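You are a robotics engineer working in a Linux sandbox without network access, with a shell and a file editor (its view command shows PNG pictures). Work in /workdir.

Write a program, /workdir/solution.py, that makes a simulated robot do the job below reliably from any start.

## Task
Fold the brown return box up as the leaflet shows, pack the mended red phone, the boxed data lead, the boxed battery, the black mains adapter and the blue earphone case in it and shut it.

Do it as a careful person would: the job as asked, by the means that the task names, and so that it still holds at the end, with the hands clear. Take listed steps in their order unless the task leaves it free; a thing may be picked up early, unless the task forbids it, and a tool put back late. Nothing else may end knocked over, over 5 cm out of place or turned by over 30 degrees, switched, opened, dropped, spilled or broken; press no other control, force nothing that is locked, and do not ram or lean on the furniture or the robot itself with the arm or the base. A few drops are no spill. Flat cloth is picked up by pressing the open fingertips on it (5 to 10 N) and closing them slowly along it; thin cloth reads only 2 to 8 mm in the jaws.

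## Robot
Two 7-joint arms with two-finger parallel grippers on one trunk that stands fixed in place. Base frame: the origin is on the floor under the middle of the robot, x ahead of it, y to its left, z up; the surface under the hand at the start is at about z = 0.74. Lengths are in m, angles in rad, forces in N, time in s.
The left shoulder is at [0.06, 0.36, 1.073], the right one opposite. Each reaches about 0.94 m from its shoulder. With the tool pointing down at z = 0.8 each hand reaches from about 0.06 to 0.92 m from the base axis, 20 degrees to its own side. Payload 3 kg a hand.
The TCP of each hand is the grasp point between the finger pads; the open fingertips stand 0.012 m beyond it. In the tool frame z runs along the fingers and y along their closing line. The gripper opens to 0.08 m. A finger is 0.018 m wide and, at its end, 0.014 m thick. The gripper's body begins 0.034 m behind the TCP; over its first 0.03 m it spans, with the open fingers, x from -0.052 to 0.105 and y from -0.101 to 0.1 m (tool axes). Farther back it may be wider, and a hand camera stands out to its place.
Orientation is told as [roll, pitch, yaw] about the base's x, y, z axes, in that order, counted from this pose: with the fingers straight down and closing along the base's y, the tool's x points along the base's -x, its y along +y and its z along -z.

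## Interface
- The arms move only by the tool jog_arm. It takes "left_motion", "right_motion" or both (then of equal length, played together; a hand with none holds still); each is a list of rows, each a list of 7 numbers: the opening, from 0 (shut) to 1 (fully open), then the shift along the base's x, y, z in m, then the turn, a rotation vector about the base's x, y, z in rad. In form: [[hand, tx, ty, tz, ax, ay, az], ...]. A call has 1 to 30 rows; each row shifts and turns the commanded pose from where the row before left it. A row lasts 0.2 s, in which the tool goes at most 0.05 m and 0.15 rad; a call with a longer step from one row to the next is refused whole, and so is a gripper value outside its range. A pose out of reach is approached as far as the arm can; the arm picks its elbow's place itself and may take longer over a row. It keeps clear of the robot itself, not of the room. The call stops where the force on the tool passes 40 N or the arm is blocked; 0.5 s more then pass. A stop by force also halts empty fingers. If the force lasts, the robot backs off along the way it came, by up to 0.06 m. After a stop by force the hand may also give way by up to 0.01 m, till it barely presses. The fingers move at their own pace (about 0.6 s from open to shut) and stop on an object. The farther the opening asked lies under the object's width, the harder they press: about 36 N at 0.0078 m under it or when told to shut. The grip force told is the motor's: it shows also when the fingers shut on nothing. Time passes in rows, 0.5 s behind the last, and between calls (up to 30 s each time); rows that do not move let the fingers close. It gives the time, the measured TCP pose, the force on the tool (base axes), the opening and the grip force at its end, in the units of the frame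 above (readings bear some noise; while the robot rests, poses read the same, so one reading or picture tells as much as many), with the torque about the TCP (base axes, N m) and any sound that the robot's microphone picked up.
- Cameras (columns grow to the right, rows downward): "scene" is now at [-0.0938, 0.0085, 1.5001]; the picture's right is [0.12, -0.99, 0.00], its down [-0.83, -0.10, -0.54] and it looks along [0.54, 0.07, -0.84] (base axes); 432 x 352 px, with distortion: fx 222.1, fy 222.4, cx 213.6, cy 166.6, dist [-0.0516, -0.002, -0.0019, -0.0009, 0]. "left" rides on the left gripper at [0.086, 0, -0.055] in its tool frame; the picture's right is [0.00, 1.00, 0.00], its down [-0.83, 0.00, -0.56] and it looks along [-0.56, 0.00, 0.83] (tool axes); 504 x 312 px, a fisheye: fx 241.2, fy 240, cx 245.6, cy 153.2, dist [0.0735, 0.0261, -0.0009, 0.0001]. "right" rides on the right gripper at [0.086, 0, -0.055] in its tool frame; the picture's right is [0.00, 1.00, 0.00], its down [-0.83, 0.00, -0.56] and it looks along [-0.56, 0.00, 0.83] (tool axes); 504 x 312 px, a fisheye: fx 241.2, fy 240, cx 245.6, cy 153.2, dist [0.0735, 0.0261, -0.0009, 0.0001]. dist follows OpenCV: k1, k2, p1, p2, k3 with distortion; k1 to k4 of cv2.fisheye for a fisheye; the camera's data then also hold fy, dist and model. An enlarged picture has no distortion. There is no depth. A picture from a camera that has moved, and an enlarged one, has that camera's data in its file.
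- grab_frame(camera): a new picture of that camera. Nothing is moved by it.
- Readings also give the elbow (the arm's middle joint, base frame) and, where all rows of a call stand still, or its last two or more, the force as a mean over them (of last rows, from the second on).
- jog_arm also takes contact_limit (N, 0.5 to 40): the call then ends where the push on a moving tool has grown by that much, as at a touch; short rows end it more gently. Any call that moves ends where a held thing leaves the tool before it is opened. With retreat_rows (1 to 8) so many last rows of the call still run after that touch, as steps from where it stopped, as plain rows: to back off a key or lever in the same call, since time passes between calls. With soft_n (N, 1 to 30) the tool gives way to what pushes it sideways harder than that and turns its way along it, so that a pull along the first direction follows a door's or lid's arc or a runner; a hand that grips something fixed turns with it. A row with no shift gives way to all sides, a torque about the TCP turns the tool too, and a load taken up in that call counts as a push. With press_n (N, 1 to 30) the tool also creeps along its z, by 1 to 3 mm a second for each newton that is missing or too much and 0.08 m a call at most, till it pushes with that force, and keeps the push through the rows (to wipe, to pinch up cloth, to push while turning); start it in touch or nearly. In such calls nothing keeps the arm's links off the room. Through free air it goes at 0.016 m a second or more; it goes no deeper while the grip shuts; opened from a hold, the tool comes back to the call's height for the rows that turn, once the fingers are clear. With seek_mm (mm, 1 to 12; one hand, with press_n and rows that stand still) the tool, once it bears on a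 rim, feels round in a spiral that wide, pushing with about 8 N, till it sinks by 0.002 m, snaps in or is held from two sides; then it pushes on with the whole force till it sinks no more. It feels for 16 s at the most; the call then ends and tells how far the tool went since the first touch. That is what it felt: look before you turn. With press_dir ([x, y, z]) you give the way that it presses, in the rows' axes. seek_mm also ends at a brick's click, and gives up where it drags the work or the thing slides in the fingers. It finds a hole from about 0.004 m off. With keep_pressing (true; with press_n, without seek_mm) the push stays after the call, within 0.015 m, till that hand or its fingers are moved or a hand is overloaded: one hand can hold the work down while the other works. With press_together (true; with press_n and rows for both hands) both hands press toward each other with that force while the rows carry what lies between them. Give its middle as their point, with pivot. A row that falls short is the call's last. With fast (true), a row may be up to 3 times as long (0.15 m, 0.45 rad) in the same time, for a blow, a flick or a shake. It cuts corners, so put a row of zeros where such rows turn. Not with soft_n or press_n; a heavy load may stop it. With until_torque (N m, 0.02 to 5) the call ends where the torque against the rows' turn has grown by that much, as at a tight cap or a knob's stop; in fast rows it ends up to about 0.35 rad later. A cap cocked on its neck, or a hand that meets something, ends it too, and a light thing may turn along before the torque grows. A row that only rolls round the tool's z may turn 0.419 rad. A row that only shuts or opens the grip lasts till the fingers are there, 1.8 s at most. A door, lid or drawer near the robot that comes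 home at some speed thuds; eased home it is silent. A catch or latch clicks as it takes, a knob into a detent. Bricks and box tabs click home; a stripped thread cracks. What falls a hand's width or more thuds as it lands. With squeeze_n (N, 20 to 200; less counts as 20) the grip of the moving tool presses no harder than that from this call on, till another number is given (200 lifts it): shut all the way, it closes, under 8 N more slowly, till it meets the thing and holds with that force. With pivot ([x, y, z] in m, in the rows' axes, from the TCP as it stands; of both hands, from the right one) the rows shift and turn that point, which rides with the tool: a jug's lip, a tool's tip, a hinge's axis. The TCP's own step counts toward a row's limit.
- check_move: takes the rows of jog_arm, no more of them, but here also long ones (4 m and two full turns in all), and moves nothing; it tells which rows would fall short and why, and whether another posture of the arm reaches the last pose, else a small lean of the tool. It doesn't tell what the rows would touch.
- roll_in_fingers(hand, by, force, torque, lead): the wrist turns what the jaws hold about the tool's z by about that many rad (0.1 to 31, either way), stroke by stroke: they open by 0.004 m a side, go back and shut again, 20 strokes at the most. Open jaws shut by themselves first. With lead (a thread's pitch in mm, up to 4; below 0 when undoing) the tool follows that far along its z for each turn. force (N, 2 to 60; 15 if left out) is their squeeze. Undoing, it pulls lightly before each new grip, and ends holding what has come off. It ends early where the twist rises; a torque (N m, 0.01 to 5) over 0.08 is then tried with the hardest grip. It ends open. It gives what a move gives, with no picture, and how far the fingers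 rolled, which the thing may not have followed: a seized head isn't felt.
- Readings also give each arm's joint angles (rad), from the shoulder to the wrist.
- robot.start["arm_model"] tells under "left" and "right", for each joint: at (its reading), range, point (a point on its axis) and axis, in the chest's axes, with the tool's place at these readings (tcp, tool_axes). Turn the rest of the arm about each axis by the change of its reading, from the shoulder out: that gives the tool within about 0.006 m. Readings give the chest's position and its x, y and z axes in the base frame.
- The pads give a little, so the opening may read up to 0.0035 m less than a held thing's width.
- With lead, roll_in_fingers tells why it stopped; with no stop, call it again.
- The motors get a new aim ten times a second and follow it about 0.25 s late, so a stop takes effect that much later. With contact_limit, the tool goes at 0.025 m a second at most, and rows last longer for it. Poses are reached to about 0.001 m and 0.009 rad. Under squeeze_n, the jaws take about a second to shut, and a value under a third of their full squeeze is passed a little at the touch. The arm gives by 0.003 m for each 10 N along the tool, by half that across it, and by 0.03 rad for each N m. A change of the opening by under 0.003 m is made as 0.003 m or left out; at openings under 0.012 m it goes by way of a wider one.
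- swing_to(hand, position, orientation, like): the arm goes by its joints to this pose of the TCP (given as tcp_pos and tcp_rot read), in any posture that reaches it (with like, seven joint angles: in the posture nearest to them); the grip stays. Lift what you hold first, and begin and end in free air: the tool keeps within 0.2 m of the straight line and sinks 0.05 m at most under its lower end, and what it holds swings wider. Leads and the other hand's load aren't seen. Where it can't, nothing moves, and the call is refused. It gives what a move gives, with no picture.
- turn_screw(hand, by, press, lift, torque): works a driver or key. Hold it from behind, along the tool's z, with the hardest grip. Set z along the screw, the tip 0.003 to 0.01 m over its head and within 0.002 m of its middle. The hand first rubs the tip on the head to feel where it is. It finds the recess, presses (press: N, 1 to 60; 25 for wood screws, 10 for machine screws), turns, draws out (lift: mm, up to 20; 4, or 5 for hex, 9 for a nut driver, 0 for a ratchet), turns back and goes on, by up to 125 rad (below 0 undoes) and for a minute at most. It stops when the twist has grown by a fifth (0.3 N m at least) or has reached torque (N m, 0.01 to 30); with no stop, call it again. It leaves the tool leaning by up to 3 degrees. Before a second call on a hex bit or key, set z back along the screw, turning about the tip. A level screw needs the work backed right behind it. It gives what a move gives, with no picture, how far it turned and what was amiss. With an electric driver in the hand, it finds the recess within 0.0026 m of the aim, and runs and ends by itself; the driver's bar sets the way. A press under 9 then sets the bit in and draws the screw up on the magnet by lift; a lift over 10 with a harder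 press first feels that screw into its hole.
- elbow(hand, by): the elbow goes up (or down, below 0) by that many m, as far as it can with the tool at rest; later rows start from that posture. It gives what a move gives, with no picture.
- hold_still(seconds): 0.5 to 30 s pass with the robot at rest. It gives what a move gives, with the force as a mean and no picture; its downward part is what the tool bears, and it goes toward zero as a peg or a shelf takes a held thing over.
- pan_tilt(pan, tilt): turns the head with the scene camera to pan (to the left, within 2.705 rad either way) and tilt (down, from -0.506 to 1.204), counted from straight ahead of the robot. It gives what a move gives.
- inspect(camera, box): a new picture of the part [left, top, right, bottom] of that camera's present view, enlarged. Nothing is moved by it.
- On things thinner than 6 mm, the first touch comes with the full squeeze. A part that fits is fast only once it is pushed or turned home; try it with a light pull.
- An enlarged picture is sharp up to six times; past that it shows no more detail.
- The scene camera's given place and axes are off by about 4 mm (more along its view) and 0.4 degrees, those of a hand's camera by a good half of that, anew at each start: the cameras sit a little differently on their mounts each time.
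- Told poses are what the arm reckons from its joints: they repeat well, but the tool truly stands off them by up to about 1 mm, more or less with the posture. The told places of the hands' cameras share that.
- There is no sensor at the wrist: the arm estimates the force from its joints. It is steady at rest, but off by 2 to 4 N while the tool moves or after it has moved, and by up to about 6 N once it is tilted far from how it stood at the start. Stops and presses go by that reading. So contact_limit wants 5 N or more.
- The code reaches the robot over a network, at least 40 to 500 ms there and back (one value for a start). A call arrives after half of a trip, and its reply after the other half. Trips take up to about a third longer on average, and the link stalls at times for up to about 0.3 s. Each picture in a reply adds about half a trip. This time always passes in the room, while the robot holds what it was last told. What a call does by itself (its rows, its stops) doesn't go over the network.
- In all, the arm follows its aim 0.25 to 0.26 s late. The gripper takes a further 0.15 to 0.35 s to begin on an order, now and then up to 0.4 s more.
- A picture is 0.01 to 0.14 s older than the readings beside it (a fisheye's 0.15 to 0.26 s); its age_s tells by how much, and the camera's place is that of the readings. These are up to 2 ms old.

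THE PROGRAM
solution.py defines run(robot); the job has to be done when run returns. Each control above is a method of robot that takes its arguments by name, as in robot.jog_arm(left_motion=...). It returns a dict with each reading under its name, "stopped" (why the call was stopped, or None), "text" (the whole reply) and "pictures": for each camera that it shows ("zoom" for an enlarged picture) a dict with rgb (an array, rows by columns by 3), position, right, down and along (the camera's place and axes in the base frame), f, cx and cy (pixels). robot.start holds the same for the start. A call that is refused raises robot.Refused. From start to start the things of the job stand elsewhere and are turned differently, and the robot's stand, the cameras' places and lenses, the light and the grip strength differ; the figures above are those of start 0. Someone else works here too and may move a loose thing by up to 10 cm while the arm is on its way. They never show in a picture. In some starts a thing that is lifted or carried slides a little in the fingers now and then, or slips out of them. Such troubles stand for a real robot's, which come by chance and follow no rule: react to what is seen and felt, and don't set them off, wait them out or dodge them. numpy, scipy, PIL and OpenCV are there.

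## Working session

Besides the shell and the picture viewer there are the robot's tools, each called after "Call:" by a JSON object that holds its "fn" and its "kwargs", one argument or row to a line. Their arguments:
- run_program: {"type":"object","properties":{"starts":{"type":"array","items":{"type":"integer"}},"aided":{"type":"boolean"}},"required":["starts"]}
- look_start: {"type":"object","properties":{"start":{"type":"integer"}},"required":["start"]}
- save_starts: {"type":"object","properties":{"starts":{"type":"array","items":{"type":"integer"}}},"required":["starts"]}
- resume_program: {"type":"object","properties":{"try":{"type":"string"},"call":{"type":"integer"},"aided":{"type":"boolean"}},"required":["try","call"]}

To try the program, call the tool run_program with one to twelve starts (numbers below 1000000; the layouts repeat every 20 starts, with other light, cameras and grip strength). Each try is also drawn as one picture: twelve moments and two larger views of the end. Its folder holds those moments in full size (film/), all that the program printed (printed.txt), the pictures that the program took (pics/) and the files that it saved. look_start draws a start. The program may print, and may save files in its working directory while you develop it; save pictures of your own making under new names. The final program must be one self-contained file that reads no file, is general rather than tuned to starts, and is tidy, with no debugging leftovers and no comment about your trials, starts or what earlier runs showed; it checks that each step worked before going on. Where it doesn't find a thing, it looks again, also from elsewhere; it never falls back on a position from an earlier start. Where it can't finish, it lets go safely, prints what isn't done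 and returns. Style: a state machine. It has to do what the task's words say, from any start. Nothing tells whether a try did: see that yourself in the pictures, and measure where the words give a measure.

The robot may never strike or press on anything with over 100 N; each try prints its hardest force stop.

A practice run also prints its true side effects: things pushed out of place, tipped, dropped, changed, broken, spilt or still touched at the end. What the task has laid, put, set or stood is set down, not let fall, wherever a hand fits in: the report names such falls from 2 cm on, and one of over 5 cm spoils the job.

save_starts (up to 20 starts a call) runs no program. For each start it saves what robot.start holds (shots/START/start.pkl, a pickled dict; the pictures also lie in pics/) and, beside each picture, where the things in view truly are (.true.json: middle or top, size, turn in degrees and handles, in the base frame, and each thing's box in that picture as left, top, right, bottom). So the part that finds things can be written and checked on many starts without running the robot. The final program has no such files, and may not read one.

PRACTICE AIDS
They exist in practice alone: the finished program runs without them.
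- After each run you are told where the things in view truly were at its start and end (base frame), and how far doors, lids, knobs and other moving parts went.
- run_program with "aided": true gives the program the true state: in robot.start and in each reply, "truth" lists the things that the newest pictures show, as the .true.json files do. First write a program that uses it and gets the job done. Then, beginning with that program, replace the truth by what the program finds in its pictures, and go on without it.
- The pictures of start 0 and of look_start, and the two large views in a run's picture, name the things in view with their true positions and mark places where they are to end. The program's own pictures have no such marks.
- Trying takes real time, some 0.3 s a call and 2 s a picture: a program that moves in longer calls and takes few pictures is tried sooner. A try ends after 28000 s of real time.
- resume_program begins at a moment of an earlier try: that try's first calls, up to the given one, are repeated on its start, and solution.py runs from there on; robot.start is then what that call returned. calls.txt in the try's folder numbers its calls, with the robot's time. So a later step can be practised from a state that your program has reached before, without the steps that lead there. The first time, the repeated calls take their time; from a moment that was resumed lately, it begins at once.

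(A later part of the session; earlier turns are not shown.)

```bash
cd /workdir; cat src/c_vision.py src/d_bench.py src/e_eyes.py
```

```text
# ---------------------------------------------------------------- seeing

MOUNT_SPREAD = {"scene": [4, 4, 6, 0.4, 0.4, 0.4], "left": [2, 2, 3, 0.25, 0.25, 0.25],
                "right": [2, 2, 3, 0.25, 0.25, 0.25]}
CARD_WARMTH = 0.175    # by how much (red - blue) / (red + green + blue) of card exceeds that of grey


class View:
    """A picture with its camera; `mount` is the camera's error: a shift and a turn in its own axes."""

    def __init__(self, camera, picture, mount):
        self.camera, self.picture = camera, picture
        self.rgb = picture["rgb"].astype(np.float32)
        self.light = self.rgb.sum(2) + 3
        self.warmth = (self.rgb[..., 0] - self.rgb[..., 2]) / self.light
        self.set_mount(mount)

    def set_mount(self, mount):
        axes = np.array([self.picture[key] for key in ("right", "down", "along")], float).T
        self.eye = np.array(self.picture["position"]) * 1000 - UP * TABLE_Z + axes @ mount[:3]
        self.axes = axes @ cv2.Rodrigues(np.radians(mount[3:]))[0]

    def project(self, points):
        lens = self.picture
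        x, y, z = np.moveaxis((points - self.eye) @ self.axes, -1, 0)
        if lens.get("model") == "fisheye":
            radius = np.maximum(np.hypot(x, y), 1e-9)
            angle = np.minimum(np.arctan2(radius, z), 1.5)
            scale = angle * np.polyval([*lens["dist"][::-1], 1], angle ** 2) / radius
            a, b = x * scale, y * scale
        else:
            a, b = x / z, y / z
            if lens.get("dist") is not None:
                k1, k2, p1, p2, k3 = lens["dist"]
                r2 = a * a + b * b
                gain = np.polyval([k3, k2, k1, 1], r2)
                a, b = (a * gain + 2 * p1 * a * b + p2 * (r2 + 2 * a * a),
                        b * gain + 2 * p2 * a * b + p1 * (r2 + 2 * b * b))
        return np.stack([lens["f"] * a + lens["cx"], lens.get("fy", lens["f"]) * b + lens["cy"]], -1)

    def shows(self, pixels, margin=0):
        return ((pixels >= margin) & (pixels <= np.array(self.light.shape[::-1]) - 1 - margin)).all(-1)

    def plan(self, image, around, half, pitch, height=0):
        """The image as a top view round a place: the rows count along x, the columns along y."""
        ticks = np.arange(-(half // pitch), half // pitch + 1) * pitch
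        x, y = np.meshgrid(around.x + ticks, around.y + ticks, indexing="ij")
        return sample(image, self.project(np.stack([x, y, np.full(x.shape, height)], -1)))

    def silhouette(self, box):
        mask = np.zeros(self.light.shape, np.uint8)
        for name, (rot, shift) in box.faces(self.eye).items():
            fill(mask, self.project(PANELS[name].points @ rot.T + shift))
        return cv2.morphologyEx(mask, cv2.MORPH_CLOSE, np.ones((3, 3), np.uint8))

    def grey_level(self, box):
        """The warmth that grey has in this picture, told from the card."""
        inside = self.warmth[self.silhouette(box) > 0]
        return np.percentile(inside, 60) - CARD_WARMTH if inside.size else 0.0

    def cardness(self, box):
        """+1 where the picture has the card's colour, -1 where it hasn't."""
        return np.clip((self.warmth - self.grey_level(box) - 0.1) / 0.04, -1, 1)


def sample(image, pixels):
    pixels = np.asarray(pixels, np.float32)
    grid = pixels if pixels.ndim == 3 else pixels[None]
    values = cv2.remap(image, grid[..., 0], grid[..., 1], cv2.INTER_LINEAR)
    return values if pixels.ndim == 3 else values[0]


def fill(mask, pixels, value=1):
    cv2.fillPoly(mask, [np.round(np.clip(pixels, -4000, 4000) * 16).astype(np.int32)], value, shift=4)


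def best_match(plans, around, pitch, yaws, stencils, reach):
    """The frame within `reach` of `around` at which stencils(yaw), one for each plan, fit best, and its score."""
    middle = len(plans[0]) // 2
    span = min(middle, int(reach // pitch))
    window = slice(middle - span, middle + span + 1)
    best = None, -np.inf
    for yaw in yaws:
        scores = sum(cv2.filter2D(plan, -1, stencil, borderType=cv2.BORDER_CONSTANT)[window, window]
                     for plan, stencil in zip(plans, stencils(yaw)))
        if scores.max() > best[1]:
            row, column = np.unravel_index(scores.argmax(), scores.shape)
            best = Frame(around.x + (row - span) * pitch, around.y + (column - span) * pitch, yaw), scores.max()
    return best


def mean_stencil(mask):
    return (mask / mask.sum()).astype(np.float32)


def band_round(mask, cells):
    return cv2.dilate(mask, cv2.getStructuringElement(cv2.MORPH_ELLIPSE, (2 * cells + 1, 2 * cells + 1))) - mask


def ramp(values, low, high):
    return np.clip((values - low) / (high - low), 0, 1).astype(np.float32)


def search_box(view, box, reach, yaws, pitch=5):
    """A rough place of the box within `reach` of the given one."""
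    cells = 430 // pitch
    plan = view.plan(ramp(view.warmth, -0.02, 0.16), box, reach + 400, pitch)

    def stencils(yaw):
        mask = np.zeros((2 * cells + 1, 2 * cells + 1), np.uint8)
        for name, (rot, shift) in box.moved(box.x, box.y, yaw).placements().items():
            rays = PANELS[name].corners @ rot.T + shift - view.eye
            on_table = view.eye - rays * view.eye[2] / rays[:, 2:]
            fill(mask, (on_table - box.origin)[:, 1::-1] / pitch + cells)
        return [mean_stencil(mask) - mean_stencil(band_round(mask, 4))]

    place, _ = best_match([plan], box, pitch, yaws, stencils, reach)
    return box.moved(place.x, place.y, place.yaw)


class Outline:
    """The points of the box's silhouette in a view, and where the picture shows them."""

    def __init__(self, view, box, reach):
        self.view = view
        mask = view.silhouette(box).astype(np.float32)
        self.points, normals = {}, []
        for name, (rot, shift) in box.faces(view.eye).items():
            panel = PANELS[name]
            points = panel.points @ rot.T + shift
            pixels = view.project(points)
            along = view.project(points + np.cross(UP, panel.normals) @ rot.T) - pixels
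            normal = along[:, ::-1] * (1, -1) / np.linalg.norm(along, axis=1)[:, None]
            normal *= np.sign(((view.project(points + panel.normals @ rot.T) - pixels) * normal).sum(1))[:, None]
            keep = view.shows(pixels, reach + 2) & (sample(mask, pixels - 3 * normal) > 0.9)
            for distance in (2.5, 5):
                keep &= sample(mask, pixels + distance * normal) < 0.1
            self.points[name] = panel.points[keep]
            normals.append(normal[keep])
        self.normals = np.concatenate(normals)
        self.seen = self.pixels(box)
        self.found = np.zeros(len(self.seen), bool)
        if len(self.seen):
            self._find_edges(box, reach)

    def _find_edges(self, box, reach):
        view = self.view
        offsets = np.arange(-reach - 2, reach + 2.1, 0.5)
        across = self.seen[:, None] + offsets[:, None] * self.normals[:, None]
        tint = (view.warmth - view.grey_level(box)) * view.light
        profile = cv2.GaussianBlur(sample(tint, across), (7, 1), 1.2)
        fall = profile[:, :-4] - profile[:, 4:]
        peak = (fall * (1 - 0.3 * np.abs(offsets[2:-2]) / reach))[:, 2:-2].argmax(1) + 2
        rows, near = np.arange(len(fall))[:, None], peak[:, None] + np.arange(-2, 3)
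        weights = np.maximum(fall[rows, near] - 0.5 * fall[rows, peak[:, None]], 1e-6)
        self.seen = self.seen + self.normals * ((weights * offsets[near + 2]).sum(1) / weights.sum(1))[:, None]
        card = view.cardness(box)
        self.found = sample(card, self.seen - 3 * self.normals) - sample(card, self.seen + 3 * self.normals) > 0.8

    def pixels(self, box):
        return self.view.project(np.concatenate([self.points[name] @ rot.T + shift
                                                 for name, (rot, shift) in box.faces(self.view.eye).items()]))

    def errors(self, box):
        return ((self.pixels(box) - self.seen) * self.normals).sum(1)[self.found]


def fit_box(views, box, loose=(), mounts=None, reaches=(10, 5, 3)):
    """Fit the box's place, the `loose` creases and, if given, the cameras' mounts to the silhouettes.

    Returns the box and the share of its silhouettes that the pictures bear out.
    """
    cameras = list(mounts or ())
    start = np.r_[box.x, box.y, box.yaw, [box.angles[name] for name in loose], np.zeros(6 * len(cameras))]
    spread = np.concatenate([[50, 50, 20], [3] * len(loose), *(MOUNT_SPREAD[camera] for camera in cameras)])

    def apply(values):
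        for camera, mount in zip(cameras, values[3 + len(loose):].reshape(-1, 6)):
            mounts[camera] = mount
            for view in views:
                if view.camera == camera:
                    view.set_mount(mount)
        return box.moved(*values[:3]).folded(dict(zip(loose, values[3:])))

    def residuals(values):
        trial = apply(values)
        errors = np.concatenate([outline.errors(trial) for outline in outlines])
        return np.r_[0.5 * np.sign(errors) * np.sqrt(np.log1p(errors ** 2)), (values - start) / spread]

    values = start
    for reach in reaches:
        outlines = [Outline(view, apply(values), reach) for view in views]
        values = least_squares(residuals, values, x_scale=spread, max_nfev=12).x
    box = apply(values)
    borne_out = sum((np.abs(outline.errors(box)) < 1.5).sum() for outline in outlines)
    return box, borne_out / max(1, sum(len(outline.found) for outline in outlines))


def cut_edges(view, box):
    """The pixels of those cut edges of the card that face the camera and aren't hidden."""
    placed = box.placements()
    points = np.concatenate([PANELS[name].points[PANELS[name].cut] @ rot.T + shift
                             for name, (rot, shift) in placed.items()])
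    normals = np.concatenate([PANELS[name].normals[PANELS[name].cut] @ rot.T for name, (rot, _) in placed.items()])
    rays = view.eye - points
    rays /= np.linalg.norm(rays, axis=1)[:, None]
    clear = (rays * normals).sum(1) > 0.25
    for name, (rot, shift) in placed.items():
        origins, ways = (points - shift) @ rot, rays @ rot
        distance = (CARD / 2 - origins[:, 2]) / (ways[:, 2] + 1e-9)
        clear &= (distance < 4) | ~PANELS[name].covers(origins + distance[:, None] * ways)
    return view.project(points[clear])


def measure_crease(view, box, name, table_edge):
    """The angle of one crease that explains the card's area and its corrugated cut edges best."""
    card = view.cardness(box)
    ripple = np.sqrt(np.maximum(cv2.cornerMinEigenVal(np.log(view.light + 30), 3), 0))
    ripple = cv2.GaussianBlur(ripple * (cv2.dilate(card, np.ones((5, 5))) > 0), (0, 0), 0.7)
    ripple = np.minimum(ripple / (np.median(sample(ripple, cut_edges(view, box))) + 0.01), 1.5)
    below_table = [(table_edge + x, box.y + y, 0) for x, y in ((10, -300), (10, 450), (-200, 450), (-200, -300))]
    fill(card, view.project(np.array(below_table)), 0)      # what shows there may be brown as well

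    def score(angle):
        trial = box.folded({name: angle})
        return card[view.silhouette(trial) > 0].sum() + 30 * (sample(ripple, cut_edges(view, trial)) - 0.45).sum()

    return float(max(range(-10, 125, 2), key=score))


def measure_box(view, box, creases, table_edge):
    """As fit_box, but the given creases may be at any angle."""
    box, _ = fit_box([view], box)
    for name in creases:
        box = box.folded({name: measure_crease(view, box, name, table_edge)})
    return fit_box([view], box, box.loose_creases(), reaches=(5, 3))


def has_moved(box, before, after):
    """Whether the box has left its place; where the arms hide most of its outline, card just outside of it tells."""
    refit, share = fit_box([after], box, reaches=(6, 3))
    if share > 0.35:
        return np.abs(refit.corners() - box.corners()).max() > 3.5
    was_card = cv2.dilate(before.cardness(box), np.ones((5, 5), np.uint8)) > -0.5
    is_card = after.warmth - before.grey_level(box) > 0.13
    fresh = cv2.erode((is_card & ~was_card).astype(np.uint8), np.ones((2, 2), np.uint8))
    return (fresh & band_round(before.silhouette(box), 10)).sum() > 100


# ---------------------------------------------------------------- the bench and the goods

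LEAFLET_WIDTH = 420
TRAY_LENGTH, TRAY_WIDTH, TRAY_FLOOR, TRAY_RIM = 340, 140, 4.0, 9.0


class Good:
    """One of the things to pack: its size, the coloured patches of its top and its place in the box."""

    def __init__(self, size, patches, berth, is_round=False):
        self.length, self.width, self.height = size
        self.patches, self.berth, self.is_round = patches, berth, is_round

    def outline(self):
        return [(u * self.length / 2, v * self.width / 2, 0) for u in (-1, 1) for v in (-1, 1)]


GOODS = {
    "red phone": Good((102, 43, 16), [("red", (-51, 8, -21.5, 21.5))], (-44, -34)),
    "data lead": Good((72, 42, 17), [("blue", (-36, 36, 8, 21)), ("white", (-36, 36, -21, 8))], (54, -34)),
    "battery": Good((66, 46, 16), [("yellow", (-33, 33, -23, 9)), ("black", (-33, 33, 9, 23))], (-64, 38)),
    "mains adapter": Good((44, 36, 20), [("black", (-22, 22, -18, 18))], (11, 38)),
    "earphone case": Good((48, 48, 18), [("blue", (-24, 24, -24, 24))], (75, 40), is_round=True),
}


def rectangle(cells, pitch, yaw, u0, u1, v0, v1, is_round=False, shift=(0, 0)):
    """A mask of a rectangle, or of the circle in it, turned by yaw round the mask's middle."""
    mask = np.zeros((2 * cells + 1, 2 * cells + 1), np.uint8)
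    corners = [(u0, v0, 0), (u1, v0, 0), (u1, v1, 0), (u0, v1, 0)]
    if is_round:
        corners = [(u1 * cos(angle), v1 * sin(angle), 0) for angle in range(0, 360, 15)]
    fill(mask, Frame(*shift, yaw).point(corners)[:, 1::-1] / pitch + cells)
    return mask


def greenness(view):
    return ramp((view.rgb[..., 1] - view.rgb[..., 0]) / view.light, 0.05, 0.12)


def find_leaflet(view, around, pitch=3):
    """The x of the nearest corner of the leaflet's foot, or None."""
    plan = view.plan(view.rgb.min(2), around, 450, pitch)
    plan = cv2.morphologyEx(ramp(plan / np.percentile(plan, 98), 0.45, 0.85), cv2.MORPH_CLOSE, np.ones((1, 130 // pitch)))
    half, cells = LEAFLET_WIDTH / 2, 260 // pitch
    parts = [(0.5, (2, 14, -half, half)), (0.9, (14, 110, -half, half)),
             (-0.5, (-14, -2, -half, half)), (-0.5, (-70, -14, -half, half)),
             (-0.2, (2, 40, half + 20, half + 40)), (-0.2, (2, 40, -half - 40, -half - 20))]

    def stencils(yaw):
        return [sum(weight * mean_stencil(rectangle(cells, pitch, yaw, *span)) for weight, span in parts)]

    foot, score = best_match([plan], around, pitch, np.arange(-30, 31, 1.5), stencils, 280)
    return foot.x - half * abs(sin(foot.yaw)) if score > 0.5 else None


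def find_table_edge(view, around, pitch=4):
    """The x at which the green table top begins."""
    share = view.plan(greenness(view), around, 480, pitch).mean(1)
    return around.x - 480 + pitch * np.argmax(share > 0.3 * share.max())


def find_tray(view, around, pitch=2):
    """The tray's frame, found by the lines of its rim, or None."""
    shade = cv2.GaussianBlur(view.plan(np.log(view.light), around, 300, pitch, TRAY_RIM / 2), (0, 0), 0.8)
    plans = [ramp(np.abs(cv2.Sobel(shade, cv2.CV_32F, *order)), 0, 0.6) for order in ((1, 0), (0, 1))]
    plans.append(view.plan(greenness(view), around, 300, pitch))
    a, b = TRAY_LENGTH / 2, TRAY_WIDTH / 2

    def stencils(yaw):
        def part(*span):
            return mean_stencil(rectangle(200 // pitch, pitch, yaw, *span))
        return [part(-a, a, b - 3, b + 1) + part(-a, a, -b - 1, -b + 3),
                (part(a - 3, a + 1, -b, b) + part(-a - 1, -a + 3, -b, b)) / 2, -3 * part(-a, a, -b, b)]

    tray, score = best_match(plans, around, pitch, range(-20, 21, 2), stencils, 80)
    return tray if score > 1 else None


def colour_plans(view, around, half, pitch, height):
    """Top views that tell, from 0 to 1, how far each place has each colour."""
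    usable = np.ones(view.light.shape, np.float32)
    if view.camera != "scene":
        usable[int(0.68 * len(usable)):] = 0      # the fingers are there
    usable = view.plan(usable, around, half, pitch, height) > 0.99
    rgb = view.plan(view.rgb, around, half, pitch, height)
    red, green, blue = np.moveaxis(rgb, -1, 0)
    light = rgb.sum(2) + 15
    value = rgb.max(2)
    value[~usable] = np.median(value[usable]) if usable.any() else 0
    shade = value / (cv2.medianBlur(value.astype(np.uint8), 2 * int(60 / pitch) + 1) + 1.0)
    plain = ramp(np.ptp(rgb, axis=2) / light, 0.16, 0.09)
    plans = {"red": ramp((red - green) / light, 0.16, 0.3) * ramp((green - blue) / light, 0.12, 0.05),
             "yellow": ramp((green - blue) / light, 0.16, 0.26) * ramp((red - green) / light, 0.25, 0.18),
             "blue": ramp((blue - red) / light, 0.15, 0.3) * ramp((blue - green) / light, 0, 0.04),
             "white": ramp(shade, 1.1, 1.45) * plain,
             "black": ramp(shade, 0.75, 0.5) * plain}
    plans["bold"] = np.maximum.reduce([plans["red"], plans["yellow"], plans["blue"]])
    return {name: plan * usable for name, plan in plans.items()}


def find_good(view, good, around, reach):
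    """The frame of a good within `reach` of a place, with u along its length, or None."""
    colours = [colour for colour, _ in good.patches]
    whole = (-good.length / 2, good.length / 2, -good.width / 2, good.width / 2, good.is_round)
    yaws = [0] if good.is_round else range(0, 360, 10)
    for pitch in (3, 1):
        cells = int((good.length / 2 + 40) / pitch)
        foot = (view.eye[:2] - around.origin[:2]) * good.height / view.eye[2]

        def stencils(yaw):
            outline = np.maximum.reduce([rectangle(cells, pitch, yaw, *whole, shift=foot * k) for k in (0, 0.5, 1)])
            band = mean_stencil(band_round(outline, 7 // pitch))
            patches = [mean_stencil(rectangle(cells, pitch, yaw, *span, good.is_round)) for _, span in good.patches]
            return [(patch - band) / len(patches) for patch in patches] + [-band]

        plans = colour_plans(view, around, reach + cells * pitch, pitch, TRAY_FLOOR + good.height)
        around, score = best_match([plans[colour] for colour in colours + ["bold"]], around, pitch, yaws, stencils, reach)
        yaws, reach = [0] if good.is_round else around.yaw + np.arange(-8, 9), 14
    return around if score > 0.45 else None


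class Eyes:
    """Takes the pictures and keeps the cameras' calibration."""

    def __init__(self, robot, arms):
        self.robot, self.arms = robot, arms
        self.mounts = {camera: np.zeros(6) for camera in MOUNT_SPREAD}
        self.overview = None

    def grab(self, camera):
        self.arms.wait()
        return View(camera, self.robot.grab_frame(camera=camera)["pictures"][camera], self.mounts[camera])

    def turn_head(self, pan, tilt=1.0):
        self.robot.pan_tilt(pan=pan, tilt=tilt)
        self.overview = None

    def window(self, points, margin=12):
        """The part of the scene picture that holds the points."""
        self.overview = self.overview or self.grab("scene")
        size = np.array(self.overview.light.shape[::-1])
        pixels = self.overview.project(points)
        low, high = pixels.min(0) - margin, pixels.max(0) + margin
        span = size * min(1, ((high - low) / size).max())
        corner = np.clip((low + high - span) / 2, 0, size - span)
        return [int(value) for value in (*corner, *(corner + span))]

    def zoom(self, window):
        return View("scene", self.robot.inspect(camera="scene", box=window)["pictures"]["zoom"], self.mounts["scene"])

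    def zoom_round(self, place, half):
        return self.zoom(self.window(place.point([(u, v, 0) for u in (-half, half) for v in (-half, half)]), 0))

    def from_above(self, hand, point, azimuth, height=260):
        """A picture from a hand that hovers over the point."""
        hover = vec(*point[:2], height) + 20 * vec(cos(azimuth), sin(azimuth), 0)
        self.arms.travel(height, **{hand: BASE.at(hover, BASE.tool(azimuth, 14), 80)})
        return self.grab(hand)
```

```bash
cd /workdir; cat src/f_folds.py
```

```text
# ---------------------------------------------------------------- folding

class Crease:
    """A level crease of the box, as met by the shut fingers that bend its panel."""

    def __init__(self, name, along):
        panel = PANELS[name]
        self.outward = np.cross(UP, panel.axis)
        self.hinge = panel.hinge + np.abs(panel.axis) * along

    def way(self, angle):
        return cos(angle) * self.outward + sin(angle) * UP

    def behind(self, angle, radius):
        """The TCP's place when the fingertip touches the panel's outer face."""
        return self.hinge + radius * self.way(angle) + CARD / 2 * self.way(angle - 90) + FINGER * self.outward + TIP * UP


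class Folder:
    """The strokes that fold the box, each made with the box at its present place."""

    def __init__(self, arms, box):
        self.arms, self.box = arms, box

    def trace(self, hand, points, step):
        self.arms.go(hand, *map(self.box.at, points), step=step)

    def here(self, hand):
        return self.box.local(self.arms.aim[hand][0])

    def hold_down(self, hand, force=25):
        """Press the card onto the table below the hand."""
        arms = self.arms
        u, v, _ = self.here(hand)
        touch = CARD + arms.clearance(hand)
        self.trace(hand, [(u, v, touch + 5)], 15)
        rest = arms.force(hand)
        self.trace(hand, [(u, v, touch - 4)], 1.3)
        for _ in range(2):
            excess = arms.force(hand) - rest - force * UP
            arms.go(hand, BASE.at(arms.aim[hand][0] + excess / (5, 5, 3.6)), step=3)
        require((arms.force(hand) - rest)[2] > force / 2, "the card isn't held down")

    def pry(self, hand, crease, length, top, push=7, start=0):
        """Skim the table up to a panel's cut edge, press on it and carry it up to the angle `top`."""
        arms, outward = self.arms, crease.outward
        table = arms.clearance(hand)
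        edge = vec(*crease.behind(start, length)[:2], table)
        self.trace(hand, [edge + 7 * outward + 4 * UP], 15)
        self.trace(hand, [edge + 7 * outward - 4 * UP], 1.2)
        reached = arms.pos(hand)[2]
        edge[2] = skim = min(reached + 0.7, table + 1.8) if reached > table - 1.5 else table + 1.2
        self.trace(hand, [edge + 7 * outward + 0.5 * UP], 4)
        for distance in (5, 3):
            edge[2] -= 0.8 * (arms.pos(hand)[2] - skim)
            self.trace(hand, [edge + distance * outward], 2)
        rest = arms.force(hand)

        def pushing():
            return (arms.force(hand) - rest) @ self.box.axes @ outward

        for depth in np.arange(0, 13, 1.5):
            edge[2] -= 0.6 * (arms.pos(hand)[2] - skim)
            self.trace(hand, [edge - depth * outward], 2)
            if pushing() > push - 1:
                break
        else:
            raise Setback("the card's edge wasn't felt")
        centre = self.here(hand) - length * crease.way(start)
        for shares in ((0.04, 0.09), (0.16, 0.22), (0.31, 0.4), (0.51, 0.62), (0.76, 0.89, 1)):
            length -= np.clip((push + 1 - pushing()) / 5, -0.5, 1.5)
            self.trace(hand, [centre + length * crease.way(start + share * (top - start)) for share in shares], 8)

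    def drop_edge(self, hand, crease, length, angle):
        """Let go of a pried edge, clear of the arc on which it springs back."""
        here = self.here(hand)
        self.trace(hand, [here + 7 * crease.way(angle), here + (8 + length * (1 - cos(angle))) * crease.outward], 40)

    def overbend(self, hand, crease, length, radius, top, stands, seconds):
        """Sweep in behind a raised panel and hold it at the angle `top`; the longer, the less it springs back."""
        entry = crease.behind(0, length) + 4 * crease.outward + (26 if stands else 6) * UP
        path = [entry + 2 * crease.outward + 24 * UP, entry]
        path += [crease.behind(angle, length) - (length - radius + 6 * cos(angle)) * UP
                 for angle in range(50 if stands else 25, 91, 8)]
        path += [crease.behind(angle, radius) for angle in np.arange(100, top - 4, 10)]
        self.trace(hand, path, 15)
        self.trace(hand, [crease.behind(top, radius)], 5)
        self.arms.wait(seconds)
        clear = crease.behind(min(75, top - 45), length)
        self.trace(hand, [crease.behind(angle, radius) for angle in np.arange(top - 10, 89, -15)] + [clear, clear + 40 * UP], 15)

    def ear_point(self, side, end, inward, outward, z):
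        """A point told from the foot of an ear's crease."""
        return SIGN[side] * (SIDE_U - inward), SIGN[end] * (EAR_V + outward), z

    def turn_ear(self, hand, side, end, pinch):
        """Push an ear round with one finger, then with the other, and pinch it against its side wall."""
        arms, box = self.arms, self.box

        def points(*places):
            return [self.ear_point(side, end, *place) for place in places]

        finger = 38
        self.trace(hand, points((-42 + finger, 50, 38)), 20)
        self.trace(hand, points((-22 + finger, 51, 37), (-5 + finger, 51, 37)), 8)
        rest = arms.force(hand)
        for angles in ((5, 12), (20, 30), (40, 50, 60, 75, 90, 105)):
            self.trace(hand, points(*((51 * sin(a) + finger, 51 * cos(a), min(47, 37 + a / 5)) for a in angles)), 8)
            require(np.linalg.norm(arms.force(hand) - rest) < 12, "the ear is caught")
        self.trace(hand, points((49 + finger, 20, 48), (42 + finger, 55, 48)), 20)
        arms.go(hand, box.at(*points((34 - finger, 55, 46)), box.tool(90 * SIGN[end])), step=20)
        self.trace(hand, points(*((49 * sin(a) - finger, 49 * cos(a), 45) for a in (55, 75, 90, 105, 122))), 10)
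        arms.jaws(hand, pinch, squeeze=20, pos=box.point(*points((2, -25, 44))))
        arms.jaws(hand, 64)
        self.trace(hand, points((6, 0, 48), (6, 22, 50), (6, 22, 110)), 15)

    def roll_over(self, hand, u):
        """Carry the inner wall's edge up and over, till the front wall stands and the finger lies on the inner wall."""
        def waypoint(wall, bend, gap):
            def way(angle):
                return vec(-cos(angle), sin(angle))
            slope = wall + bend
            edge = 61.2 * way(wall) + 6.8 * way(wall + max(bend / 2, bend - 14)) + 63.5 * way(slope) + CARD / 2 * way(slope - 90)
            v, z = edge - 13 * way(max(90, slope))
            return self.box.at((u, v - WALL_V - FINGER - gap / 2, max(z + CARD / 2, 2) + TIP), gap=gap)

        for stage in (((14, 20, 0), (16, 32, 0), (17, 45, 0), (19, 60, 0), (22, 70, 0), (28, 74, 0)),
                      ((32, 74, 14), (36, 74, 18), (41, 74, 22), (46, 74, 26), (52, 72, 30), (58, 70, 34), (64, 68, 38), (70, 66, 42)),
                      ((75, 64, 46), (80, 62, 50), (88, 62, 53)), ((88, 72, 53), (88, 81, 53))):
            self.arms.go(hand, *(waypoint(*pose) for pose in stage), step=8)

    def straddle(self, hand, z, gap, slack=0, roll=0):
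        """Set the jaws astride the front wall, the outer fingertip `slack` away from it at the height z."""
        place = vec(self.here(hand)[0], -93.5 - slack, z) + spin("x", roll) @ (0, (gap or self.arms.width(hand)) / 2, TIP)
        for _ in range(4):
            with suppress(Slip):      # card that gives way in the jaws reads as a slip
                return self.arms.go(hand, self.box.at(place, self.box.tool(180, 10, -roll), gap), step=4, turn=1.7, squeeze=200)

    def fold_inner_wall(self, hand):
        """Slide the jaws down over the front wall and shut them, which folds the inner wall down."""
        for z, gap, slack in ((58, 53, 9), (47, 47, 5), (38, 38, 1.5), (30, 30, 0), (22, 36, 0), (22, 26, 0), (22, 0, 3)):
            self.straddle(hand, z, gap, slack)
        self.arms.wait()
        self.straddle(hand, 22, 0)

    def rock_tabs_home(self, hand):
        """Rock the shut jaws: one way they work the inner wall upright, the other way they draw its tabs down."""
        for roll in (3, 6, 9, 12, 15, 0, -4, -7.5):
            if roll <= 9 or self.arms.width(hand) > 13:
                self.straddle(hand, 22, 0, roll=roll)
```

```bash
cd /workdir; cat src/g_job.py src/h_run.py; cat build.py; cat dv.py; cat sm.py tr.sh w.sh py
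```

```text
# ---------------------------------------------------------------- the job

SPRING_BACK = 0.553     # a crease rests further in by this share of any further bending
ATTEMPTS = 4


class Job:
    """What is known of the bench, and the states of the job."""

    def __init__(self, robot):
        self.arms = Arms(robot)
        self.eyes = Eyes(robot, self.arms)
        self.box = self.tray = self.leaflet = self.table_edge = self.last_look = self.load = None
        self.bends = {}

    # ---- looking

    def headroom(self):
        return 290 if self.box is None else max(140, self.box.corners()[:, 2].max() + 60)

    def survey(self):
        """Find the blank, the tray, the leaflet and the table's edge, and calibrate the cameras on the blank."""
        arms, eyes = self.arms, self.eyes
        arms.park(height=290)
        bench = eyes.zoom_round(Frame(560, 100), 380)
        box = search_box(bench, Box(520, 180, 0), 250, range(-60, 61, 3))
        views = [eyes.zoom(eyes.window(box.corners()))]
        box, share = fit_box(views, box)
        require(share > 0.5, "the blank isn't in sight")
        for hand, v in (("left", 100), ("right", -100)):
            views += [eyes.from_above(hand, box.point((0, v, 0)), azimuth) for azimuth in (180, 0)]
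            arms.park(hand, height=260)
        box, share = fit_box(views, box, mounts=eyes.mounts, reaches=(10, 5, 3, 3))
        require(share > 0.8, "the pictures of the blank disagree")
        bench.set_mount(eyes.mounts["scene"])
        goods = [find_good(bench, good, Frame(box.x, box.y - 330), 280) for good in GOODS.values()]
        goods = [good.origin for good in goods if good]
        require(goods, "the goods aren't in sight")
        self.tray = find_tray(bench, Frame(*np.mean(goods, 0)[:2]))
        self.leaflet = find_leaflet(bench, Frame(box.x + 200, box.y))
        self.table_edge = find_table_edge(bench, Frame(box.x, 0))
        require(self.tray and self.leaflet, "the tray or the leaflet isn't in sight")
        self.box = box
        self.look()

    def look(self, *creases, expect=({},)):
        """Take the hands away, find the box anew in one of the expected shapes and measure the given creases."""
        self.arms.park(height=self.headroom())
        shapes = [self.box.folded(angles) for angles in expect]
        for reach in (0, 150, 300):
            if reach:
                box = search_box(self.eyes.zoom_round(self.box, reach + 250), shapes[0], reach, self.box.yaw + np.arange(-45, 46, 3))
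                shapes = [shape.moved(box.x, box.y, box.yaw) for shape in shapes]
            window = self.eyes.window(np.concatenate([shape.corners() for shape in shapes]))
            view = self.eyes.zoom(window)
            box, share = max((measure_box(view, shape, creases, self.table_edge) for shape in shapes), key=lambda fit: fit[1])
            if share > 0.65:
                self.box, self.last_look = box, (window, view)
                return
        raise Setback("the box isn't to be found")

    def reach(self, **goals):
        """Bring the hands over their places of work, and make sure that the box hasn't moved meanwhile."""
        self.arms.travel(self.headroom(), **goals)
        window, before = self.last_look
        require(not has_moved(self.box, before, self.eyes.zoom(window)), "the box has been moved")
        return Folder(self.arms, self.box)

    # ---- sliding the box

    def station(self, back_from_leaflet, from_tray):
        """A place for the box with room for the hands between it and the leaflet."""
        x = min(max(515, self.table_edge + 120), self.leaflet - back_from_leaflet)
        tray_end = self.tray.point([(u, TRAY_WIDTH / 2, 0) for u in (-TRAY_LENGTH / 2, TRAY_LENGTH / 2)])[:, 1].max()
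        return Frame(x, tray_end + from_tray)

    def slide_to(self, goal):
        """Take the box by a wall that stands and slide it to the goal."""
        arms, box = self.arms, self.box
        if np.linalg.norm(goal.origin - box.origin) < 8 and abs(box.yaw) < 3:
            return
        grip, azimuth, gap = ((0, -88, 50), 180, 40) if box.angles["inner wall"] > 60 else ((-112, 0, 50), -90, 64)
        self.reach(right=box.at(grip + 70 * UP, box.tool(azimuth), gap))
        arms.go("right", box.at(grip), step=25)
        require(1.5 < arms.jaws("right", 0, squeeze=20) < 13, "the wall isn't in the jaws")
        path = []
        for share in (0.25, 0.5, 0.75, 1):
            x, y, _ = box.origin + share * (goal.origin - box.origin)
            self.box = box.moved(x, y + 0.4 * abs(box.yaw) * sin(180 * share), box.yaw * (1 - share))
            path.append(self.box.at(grip, self.box.tool(azimuth)))
        arms.go("right", *path, step=12, turn=1.7)
        arms.jaws("right", gap)
        self.look()
        require(np.linalg.norm(goal.origin - self.box.origin) < 12 and abs(self.box.yaw) < 4, "the box didn't slide along")

    # ---- folding

    def next_bend(self, name, usual, rest):
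        """How far to bend a crease so that it comes to rest as wanted, judged by the last bend."""
        if name in self.bends and self.box.angles[name] > rest - 25:
            usual = self.bends[name] + (rest - self.box.angles[name]) / SPRING_BACK
        self.bends[name] = min(usual, 176)
        return self.bends[name]

    def raise_panel(self, name, hand, rot, holder, alongs, length, radius, bend, rest, seconds=0.5, expect=None):
        """Pry a flat panel off the table and bend it past its place, while the other hand holds the card down."""
        angle = self.box.angles[name]
        if angle > rest - 8:
            return
        other, = set(HANDS) - {hand}
        pry_at, bend_at = (Crease(name, along) for along in alongs)
        above = (bend_at if angle > 10 else pry_at).behind(0, length + 7)
        folder = self.reach(**{hand: self.box.at((*above[:2], 100), rot, 0), other: holder})
        folder.hold_down(other)
        if angle <= 10:
            folder.pry(hand, pry_at, length, 45)
            folder.drop_edge(hand, pry_at, length, 45)
        folder.overbend(hand, bend_at, length, radius, self.next_bend(name, bend, rest), angle > 45, seconds)
        self.look(name, expect=[{name: rest, **(expect or {})}])
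        require(self.box.angles[name] > rest - 8, f"the {name} doesn't stand")

    def raise_side(self, side):
        if side == "far":
            self.slide_to(self.station(285, 240))
        box, sag = self.box, {f"{side} front ear": -15, f"{side} back ear": -15}
        if side == "near":
            holder = box.at((40, 75, 100), box.tool(180, 20, 8), 0)
            self.raise_panel("near side", "right", box.tool(-90, -10), holder, (-20, -70), WALL, 48, 155, 87, 60, sag)
        else:
            holder = box.at((-50, -75, 110), box.tool(0), 0)
            self.raise_panel("far side", "left", box.tool(90), holder, (20, 75), WALL, 48, 156, 87, 60, sag)

    def fold_ear(self, side, end):
        name = f"{side} {end} ear"
        if self.box.angles[name] > 78:
            return
        self.slide_to(self.station(285, 240) if side == "far" else self.station(160, 275))
        box, s, e = self.box, SIGN[side], SIGN[end]
        hand, other = HANDS[::e]
        folder = self.reach(**{hand: box.at((s * (SIDE_U + 4), e * (EAR_V + 50), 110), box.tool(90 * e, 0, 4 * s * e), 64),
                               other: box.at((10, -120 * e, 110), box.tool(90 - 90 * e, 15, 5 - 5 * e), 0)})
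        folder.hold_down(other)
        folder.turn_ear(hand, side, end, 7 if name in self.bends else 8.8)
        self.bends[name] = 170
        self.look(name, expect=[{name: 87}])
        require(self.box.angles[name] > 78, f"the {name} isn't turned in")

    def latch_front(self):
        """Raise the front wall, roll it over the ears and press its tabs into the base."""
        self.slide_to(self.station(160, 275))
        arms, box, u, length = self.arms, self.box, 62, 131.5
        crease, holder = Crease("front wall", u), box.at((-20, 78, 110), box.tool(180, 0, 12), 0)
        folder = self.reach(left=holder, right=box.at((u, -243, 80), box.tool(180, 10), 0))
        folder.hold_down("left")
        if box.angles["front wall"] < 4:
            folder.pry("right", crease, length, 41, push=6)
            folder.drop_edge("right", crease, length, 41)
        folder.pry("right", crease, length, 18, push=5, start=6)
        folder.roll_over("right", u)
        arms.clicks = 0
        folder.fold_inner_wall("right")
        for _ in range(3):
            if arms.clicks < 2:
                folder.rock_tabs_home("right")
        arms.jaws("right", 40)
        require(arms.clicks >= 2, "the tabs didn't click home")
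        self.look(expect=[LATCHED])

    def crease_wing(self, side):
        self.slide_to(self.station(270 if side == "far" else 175, 115))
        box = self.box
        if side == "near":
            holder = box.at((28, 312, 100), box.tool(180, 20, 8), 0)
            self.raise_panel("near wing", "right", box.tool(-90, -10), holder, (235, 218), WING, 43, 168, 87)
        else:
            holder = box.at((-70, 200, 110), box.tool(0, 20), 0)
            self.raise_panel("far wing", "left", box.tool(90), holder, (275, 285), WING, 43, 168, 87)

    def crease_flap(self):
        self.slide_to(self.station(175, 115))
        holder = self.box.at((0, 176, 110), self.box.tool(-90, -12), 40)
        self.raise_panel("flap", "left", self.box.tool(180), holder, (35, 35), FLAP + 1, 43, 124, 58)

    def raise_back(self):
        """Swing the lid up by its flap till the back wall stands, and ease it back to rest."""
        self.slide_to(self.station(175, 115))
        arms, box = self.arms, self.box

        def on_flap(back, lid, flap, out=40, gap=None):
            place = vec(20, WALL_V, CARD / 2)
            for length, slope in zip((WALL, FLAP_V - LID_V, out), np.cumsum([back, lid, flap])):
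                place += length * vec(0, cos(slope), sin(slope))
            return box.at(place, box.tool(180, 0, 90 - back - lid - flap), gap)

        self.reach(left=on_flap(0, 0, 70, 110, 40), right=box.at((-40, -88, 130), box.tool(180, -25), 40))
        arms.go("right", box.at((-50, -88, 80)), box.at((-40, -88, 54)), step=25)
        require(7 < arms.jaws("right", 0, squeeze=40) < 14, "the front wall isn't in the jaws")
        arms.go("left", on_flap(0, 0, 70), step=20)
        require(1.5 < arms.jaws("left", 0, squeeze=40) < 6, "the flap isn't in the jaws")
        swing = ((4, 4, 69), (10, 9, 66), (22, 16, 58), (35, 21, 48), (50, 25, 36), (65, 26, 25), (78, 25, 16),
                 (88, 23, 10), (78, 23, 16), (65, 20, 25), (55, 16, 33), (45, 12, 40))
        arms.go("left", *(on_flap(*angles) for angles in swing), step=12)
        arms.jaws("left", 80)
        arms.go("left", on_flap(*swing[-1], 120))
        arms.jaws("right", 40)
        self.box = box.folded({"back wall": 23, "lid": 8, "flap": 40})
        self.look("back wall")
        require(self.box.angles["back wall"] > 12, "the back wall hasn't come up")

    # ---- packing

    def locate(self, name):
        """Find a good on the tray, else in the box or round about; tells its frame."""
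        eyes, good, box, tray = self.eyes, GOODS[name], self.box, self.tray
        self.arms.park("right", height=self.headroom())
        searches = [(False, tray, 170), (True, box, 120), (False, tray, 270), (True, tray, 200), (False, box, 250)]
        for from_above, around, reach in searches:
            view = eyes.from_above("right", around.origin, 270) if from_above else eyes.zoom_round(around, reach + 40)
            place = find_good(view, good, around, reach)
            if place:
                return place
            self.arms.park("right", height=self.headroom())
        raise Setback(f"the {name} isn't to be found")

    def is_packed(self, good, place):
        """Whether the good lies in the box and leaves room for the wings and the flap."""
        u, v, _ = self.box.local(place.point(good.outline())).T
        return np.abs(u).max() < 106 and -79 < v.min() and v.max() < 90

    def grip_on(self, good, place):
        """The frame in which the jaws take a good across its width."""
        return Frame(place.x, place.y, self.tray.yaw - 90 if good.is_round else 270 + wrap(2 * (place.yaw - 270)) / 2)

    def pick(self, name, place):
        """Take a good as deep as the tray allows; where a finger lands on the rim, the good is first drawn inwards."""
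        arms, good = self.arms, GOODS[name]
        for _ in range(3):
            grip = self.grip_on(good, place)
            arms.travel(130, right=grip.at((0, 0, 110), grip.tool(0), good.width + 16))
            place = find_good(self.eyes.grab("right"), good, grip, 110)
            require(place, f"the {name} isn't under the hand")
            if np.linalg.norm(place.origin - grip.origin) < 15:
                break
        grip, top = self.grip_on(good, place), TRAY_FLOOR + good.height
        arms.go("right", grip.at((0, 0, top + TIP + 4), grip.tool(0)), step=25)
        for _ in range(4):
            blocked = arms.lower("right", TRAY_FLOOR + TIP - 0.5)
            height = arms.pos("right")[2]
            require(top + TIP - height > 7, f"a finger has landed beside the {name}")
            arms.go("right", grip.at((0, 0, height + blocked)))
            require(abs(arms.jaws("right", 0, squeeze=20) - good.width) < 5, f"the {name} isn't in the jaws")
            self.load = good
            if height < TRAY_RIM + TIP - 2.5:
                break
            grip = Frame(*grip.point((0, 12 * np.sign(grip.local(self.tray.origin)[1]), 0))[:2], grip.yaw)
            arms.go("right", grip.at((0, 0, height + 1)), step=4)
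            arms.jaws("right", good.width + 9)
        require(arms.width("right") < good.width + 5, f"the {name} can't be taken deep enough")
        arms.go("right", grip.at((0, 0, height + 10)), step=5)

    def put_down(self, height):
        """Lower what the right hand holds to that height, or till it rests on something, and let go of it."""
        self.arms.lower("right", height)
        self.arms.jaws("right", self.load.width + 8)
        self.load = None

    def pack(self, name):
        arms, box, good = self.arms, self.box, GOODS[name]
        place = self.locate(name)
        if self.is_packed(good, place):
            return
        self.pick(name, place)
        u, v = good.berth
        azimuth = 0 if u < 0 else 180
        arms.go("right", BASE.at((*arms.aim["right"][0][:2], 95)),
                box.at((u, v, 95), box.tool(azimuth, 0, 9 * np.sign(u * -v))), box.at((u, v, 38)), step=30)
        self.put_down(22)
        arms.go("right", box.at((u, v, 120), box.tool(azimuth)), step=20)
        place = find_good(self.eyes.grab("right"), good, Frame(*box.point((u, v, 0))[:2]), 40)
        require(place and self.is_packed(good, place), f"the {name} isn't in its place in the box")

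    # ---- shutting

    def shut_lid(self):
        """Bring the lid over with the left gripper's body, tuck the flap in with the right fingers and press the lid home."""
        self.look()
        arms, box = self.arms, self.box

        def finger(v, z, u=0, gap=None):
            return box.at((u, v - 13.4, z + 7.3), box.tool(-90, -25), gap)

        def body(v, z):
            flare = 14 + 12.4 * min(1, (111.5 - z) / 40)
            return box.at((-35, v + BODY_END, z - BODY_FOOT), box.tool(180), 80 if v > 52 else min(80, 2 * (v + 5 - flare)))

        rot, shift = box.moved(0, 0, 0).placements()["flap"]
        _, v, z = rot @ PANELS["flap"].hinge + shift - PANELS["back wall"].hinge
        radius, drop = np.hypot(v, z), np.clip(z - 49, 5, 69)
        arc = [(WALL_V + radius * cos(a), max(51, radius * sin(a) - drop)) for a in np.linspace(np.degrees(np.arctan2(z, v)), 60, 5)]
        self.reach(left=body(arc[0][0] + 45, 290), right=finger(-112, 123, -35, 80))
        arms.go("right", finger(-102, 42, -35))
        arms.go("right", finger(-94.5, 42, -35), step=4)
        arms.swing("left", body(arc[0][0] + 45, 150), [-1.0, 0.5, 0.7, 2.55, -1.0, 0.4, 0.6])
        arms.go("left", body(arc[0][0] + 25, 51))
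        over = arc + [(150, 118), (120, 108), (108, 106), (93, 106), (80, 104), (70, 101), (61, 94)]
        arms.go("left", *(body(*place) for place in over), step=12)
        arms.go("right", finger(-130, 50, -35), finger(-165, 120, gap=0), finger(-135, 165))
        arms.go("left", body(55, 89), body(50, 83), body(50, 80), step=3)
        arms.go("right", finger(-125, 175), finger(-92, 170))
        tuck = ((-92, 150), (-92, 135), (-90, 122), (-85, 112), (-78, 104), (-72, 98))
        arms.go("right", *(finger(*place) for place in tuck), step=6)
        arms.move(left=[body(49, 76), body(48, 73), body(48, 70)],
                  right=[finger(-72, 89), finger(-74, 82), finger(-77, 76)], step=2)
        arms.go("right", finger(-92, 78), finger(-95, 112), finger(-52, 112), step=10)
        arms.go("right", finger(-52, 72), step=4)
        arms.go("left", box.at((-35, 175, 45)), box.at((-35, 190, 140)), step=10)
        arms.go("right", finger(-52, 100), step=10)
        self.look("lid", "back wall", expect=[SHUT, AJAR])
        require(self.box.angles["back wall"] + self.box.angles["lid"] > 174, "the lid isn't down")

    # ---- after a setback

    def let_go(self):
        """Free both hands and lift them off the work."""
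        arms = self.arms
        if self.load and abs(arms.width("right") - self.load.width) < 5:
            self.put_down(TIP + 2)
        self.load = None
        for hand in HANDS:
            if arms.pos(hand)[2] < 200:
                if arms.width(hand) > 1:
                    arms.jaws(hand, min(80, arms.width(hand) + 20))
                arms.go(hand, BASE.at(arms.aim[hand][0] + 70 * UP), step=15)

    def recover(self):
        self.let_go()
        if self.box:
            self.look()


STATES = [("find the things", Job.survey),
          *((f"raise the {side} side", Job.raise_side, side) for side in ("near", "far")),
          *((f"turn in the {side} {end} ear", Job.fold_ear, side, end) for side in ("far", "near") for end in ("back", "front")),
          ("roll the front wall over", Job.latch_front),
          *((f"crease the {side} wing", Job.crease_wing, side) for side in ("far", "near")),
          ("crease the flap", Job.crease_flap),
          ("raise the back wall", Job.raise_back),
          *((f"pack the {name}", Job.pack, name) for name in GOODS),
          ("shut the lid", Job.shut_lid)]


def run(robot):
    job = Job(robot)
    state, setbacks = 0, 0
    while state < len(STATES) and setbacks < ATTEMPTS:
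        name, action, *arguments = STATES[state]
        try:
            if setbacks:
                job.recover()
            action(job, *arguments)
            state, setbacks = state + 1, 0
        except (Setback, robot.Refused) as setback:
            print(f"{name}: {setback}")
            setbacks += 1
    if state < len(STATES):
        with suppress(Setback, robot.Refused):
            job.let_go()
        print("Not done:", ", ".join(name for name, *_ in STATES[state:]))
#!/usr/bin/env python3
"""build.py final | dev [stop=N] [tries=N] [quiet] [resume=RUN:STATE] [extra=file]"""
import sys,glob,pickle
src=''.join(open(f).read() for f in sorted(glob.glob('/workdir/src/[a-z]_*.py')))
o=dict((a.split('=')+[1])[:2] for a in sys.argv[1:])
if 'dev' in o:
    res=None
    if 'resume' in o:
        r,k=o['resume'].split(':'); d=sorted(glob.glob(f'/workdir/runs/{r}*'))[0]; res=pickle.load(open(d+'/states.pkl','rb'))[int(k)]; print('try',d.split('/')[-1],'call',res['call'])
    src+=open('/workdir/dev_hook.py').read()+f"STOP={o.get('stop',99)}; TRIES={o.get('tries',1)}; VERBOSE={'quiet' not in o}; PEEK={'peek' in o}; WATCH={o.get('watch',None)!r}; RESUME={res!r}; CALL0={res['call'] if res else 0}\n"
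    if 'extra' in o: src+=open(o['extra']).read()
compile(src,'solution.py','exec'); open('/workdir/solution.py','w').write(src)
import glob,pickle,sys,time
exec(''.join(open(f).read() for f in sorted(glob.glob('/workdir/src/[a-g]_*.py'))))
from vis import montage
np.set_printoptions(precision=1,suppress=True,linewidth=200)
TN={'red phone':'mended red phone','data lead':'boxed data lead','battery':'boxed battery','mains adapter':'black mains adapter','earphone case':'blue earphone case'}
def tname(n): return 'brown return box '+n.replace('near','left').replace('far','right').replace('wing','lid wing').replace('flap','lid flap')
class Shot: pass
def load(run):
    d=sorted(glob.glob(f'/workdir/runs/{run}*'))[0]; out={}
    for n,tag,cam,p,T,fresh,b,m in pickle.load(open(d+'/log.pkl','rb')):
        s=Shot(); s.n,s.tag,s.T,s.fresh,s.mounts=n,tag,T,fresh,m; s.view=View(cam,p,m[cam]); s.box=b and Box(*b); out[n]=s
    return out
def draw(view,box,scale=2):
    im=cv2.resize(view.picture['rgb'],None,fx=scale,fy=scale,interpolation=cv2.INTER_CUBIC)
    for name,(rot,shift) in box.placements().items():
        for x,y in view.project(PANELS[name].points@rot.T+shift): cv2.circle(im,(int((x+.5)*scale),int((y+.5)*scale)),1,(0,255,255),-1)
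    return im
#!/usr/bin/env python3
"""sm.py RUN : looks per state in short"""
import sys,glob,re,pickle
for d in sorted(sum((glob.glob(f'/workdir/runs/{a}*') for a in sys.argv[1:]),[])):
    out=[]
    for l in open(d+'/trace.txt'):
        m=re.match(r'(\d+) [a-z ]+ @(\d+)$',l)
        if m: out.append(f'[{m[1]}@{m[2]}]')
        elif l.startswith('!!'): out.append('!!')
        else:
            m=re.match(r'  look@\d+ \S+ (?:err (\S+) (\S+) (\S+) )?q=(\S+)(.*)',l)
            if m:
                bad=m[1] and (abs(float(m[1]))>1.5 or abs(float(m[2]))>2 or abs(float(m[3]))>0.6)
                t=(f'e{m[1]},{m[2]},{m[3]}' if bad else '')+(f' q{m[4]}' if float(m[4])<0.8 else '')+m[5]
                if t.strip(): out.append(t.strip())
    print(d.split('/')[-1],*out)
#!/bin/bash
# tr.sh RUN FROM TO
awk -v a=$2 -v b=$3 '/^[0-9]+ .* (jog_|hold|swin) t=/{n=$1} n>=a && n<=b' /workdir/runs/$1*/trace.txt | grep -v "hold t=\|^    fit\|^    drift" | sed -E 's/^([0-9]+) .* (jog_|swin) t=[0-9.]+/\1/;s/stopped in row [0-9]+ \((left|right) hand\): //;s/the held thing left the tool.*measured one/SLIP/;s/\(the readings.*//;s/\[ /[/g;s/ \]/]/g' | cut -c1-${4:-130}
#!/bin/bash
# w.sh RUN [from-pattern] : watch log
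grep -v "hold t=\|^    fit\|^    drift" /workdir/runs/$1*/trace.txt | sed -n "/${2:-peek roll}/,\$p" | sed -E 's/^([0-9]+) .* (jog_|swin) t=[0-9.]+/\1/;s/stopped in row [0-9]+ \((left|right) hand\): //;s/the held thing left the tool.*measured one/SLIP/;s/\(the readings.*//;s/\[ /[/g;s/ \]/]/g' | awk '/^       /{sub(/^ +/," | "); printf "%s",$0; next} {printf "\n%s",$0}' | cut -c1-170; echo
#!/bin/bash
cd /workdir; (echo "from dv import *"; cat) > /workdir/_t.py; python3 /workdir/_t.py "$@"
```

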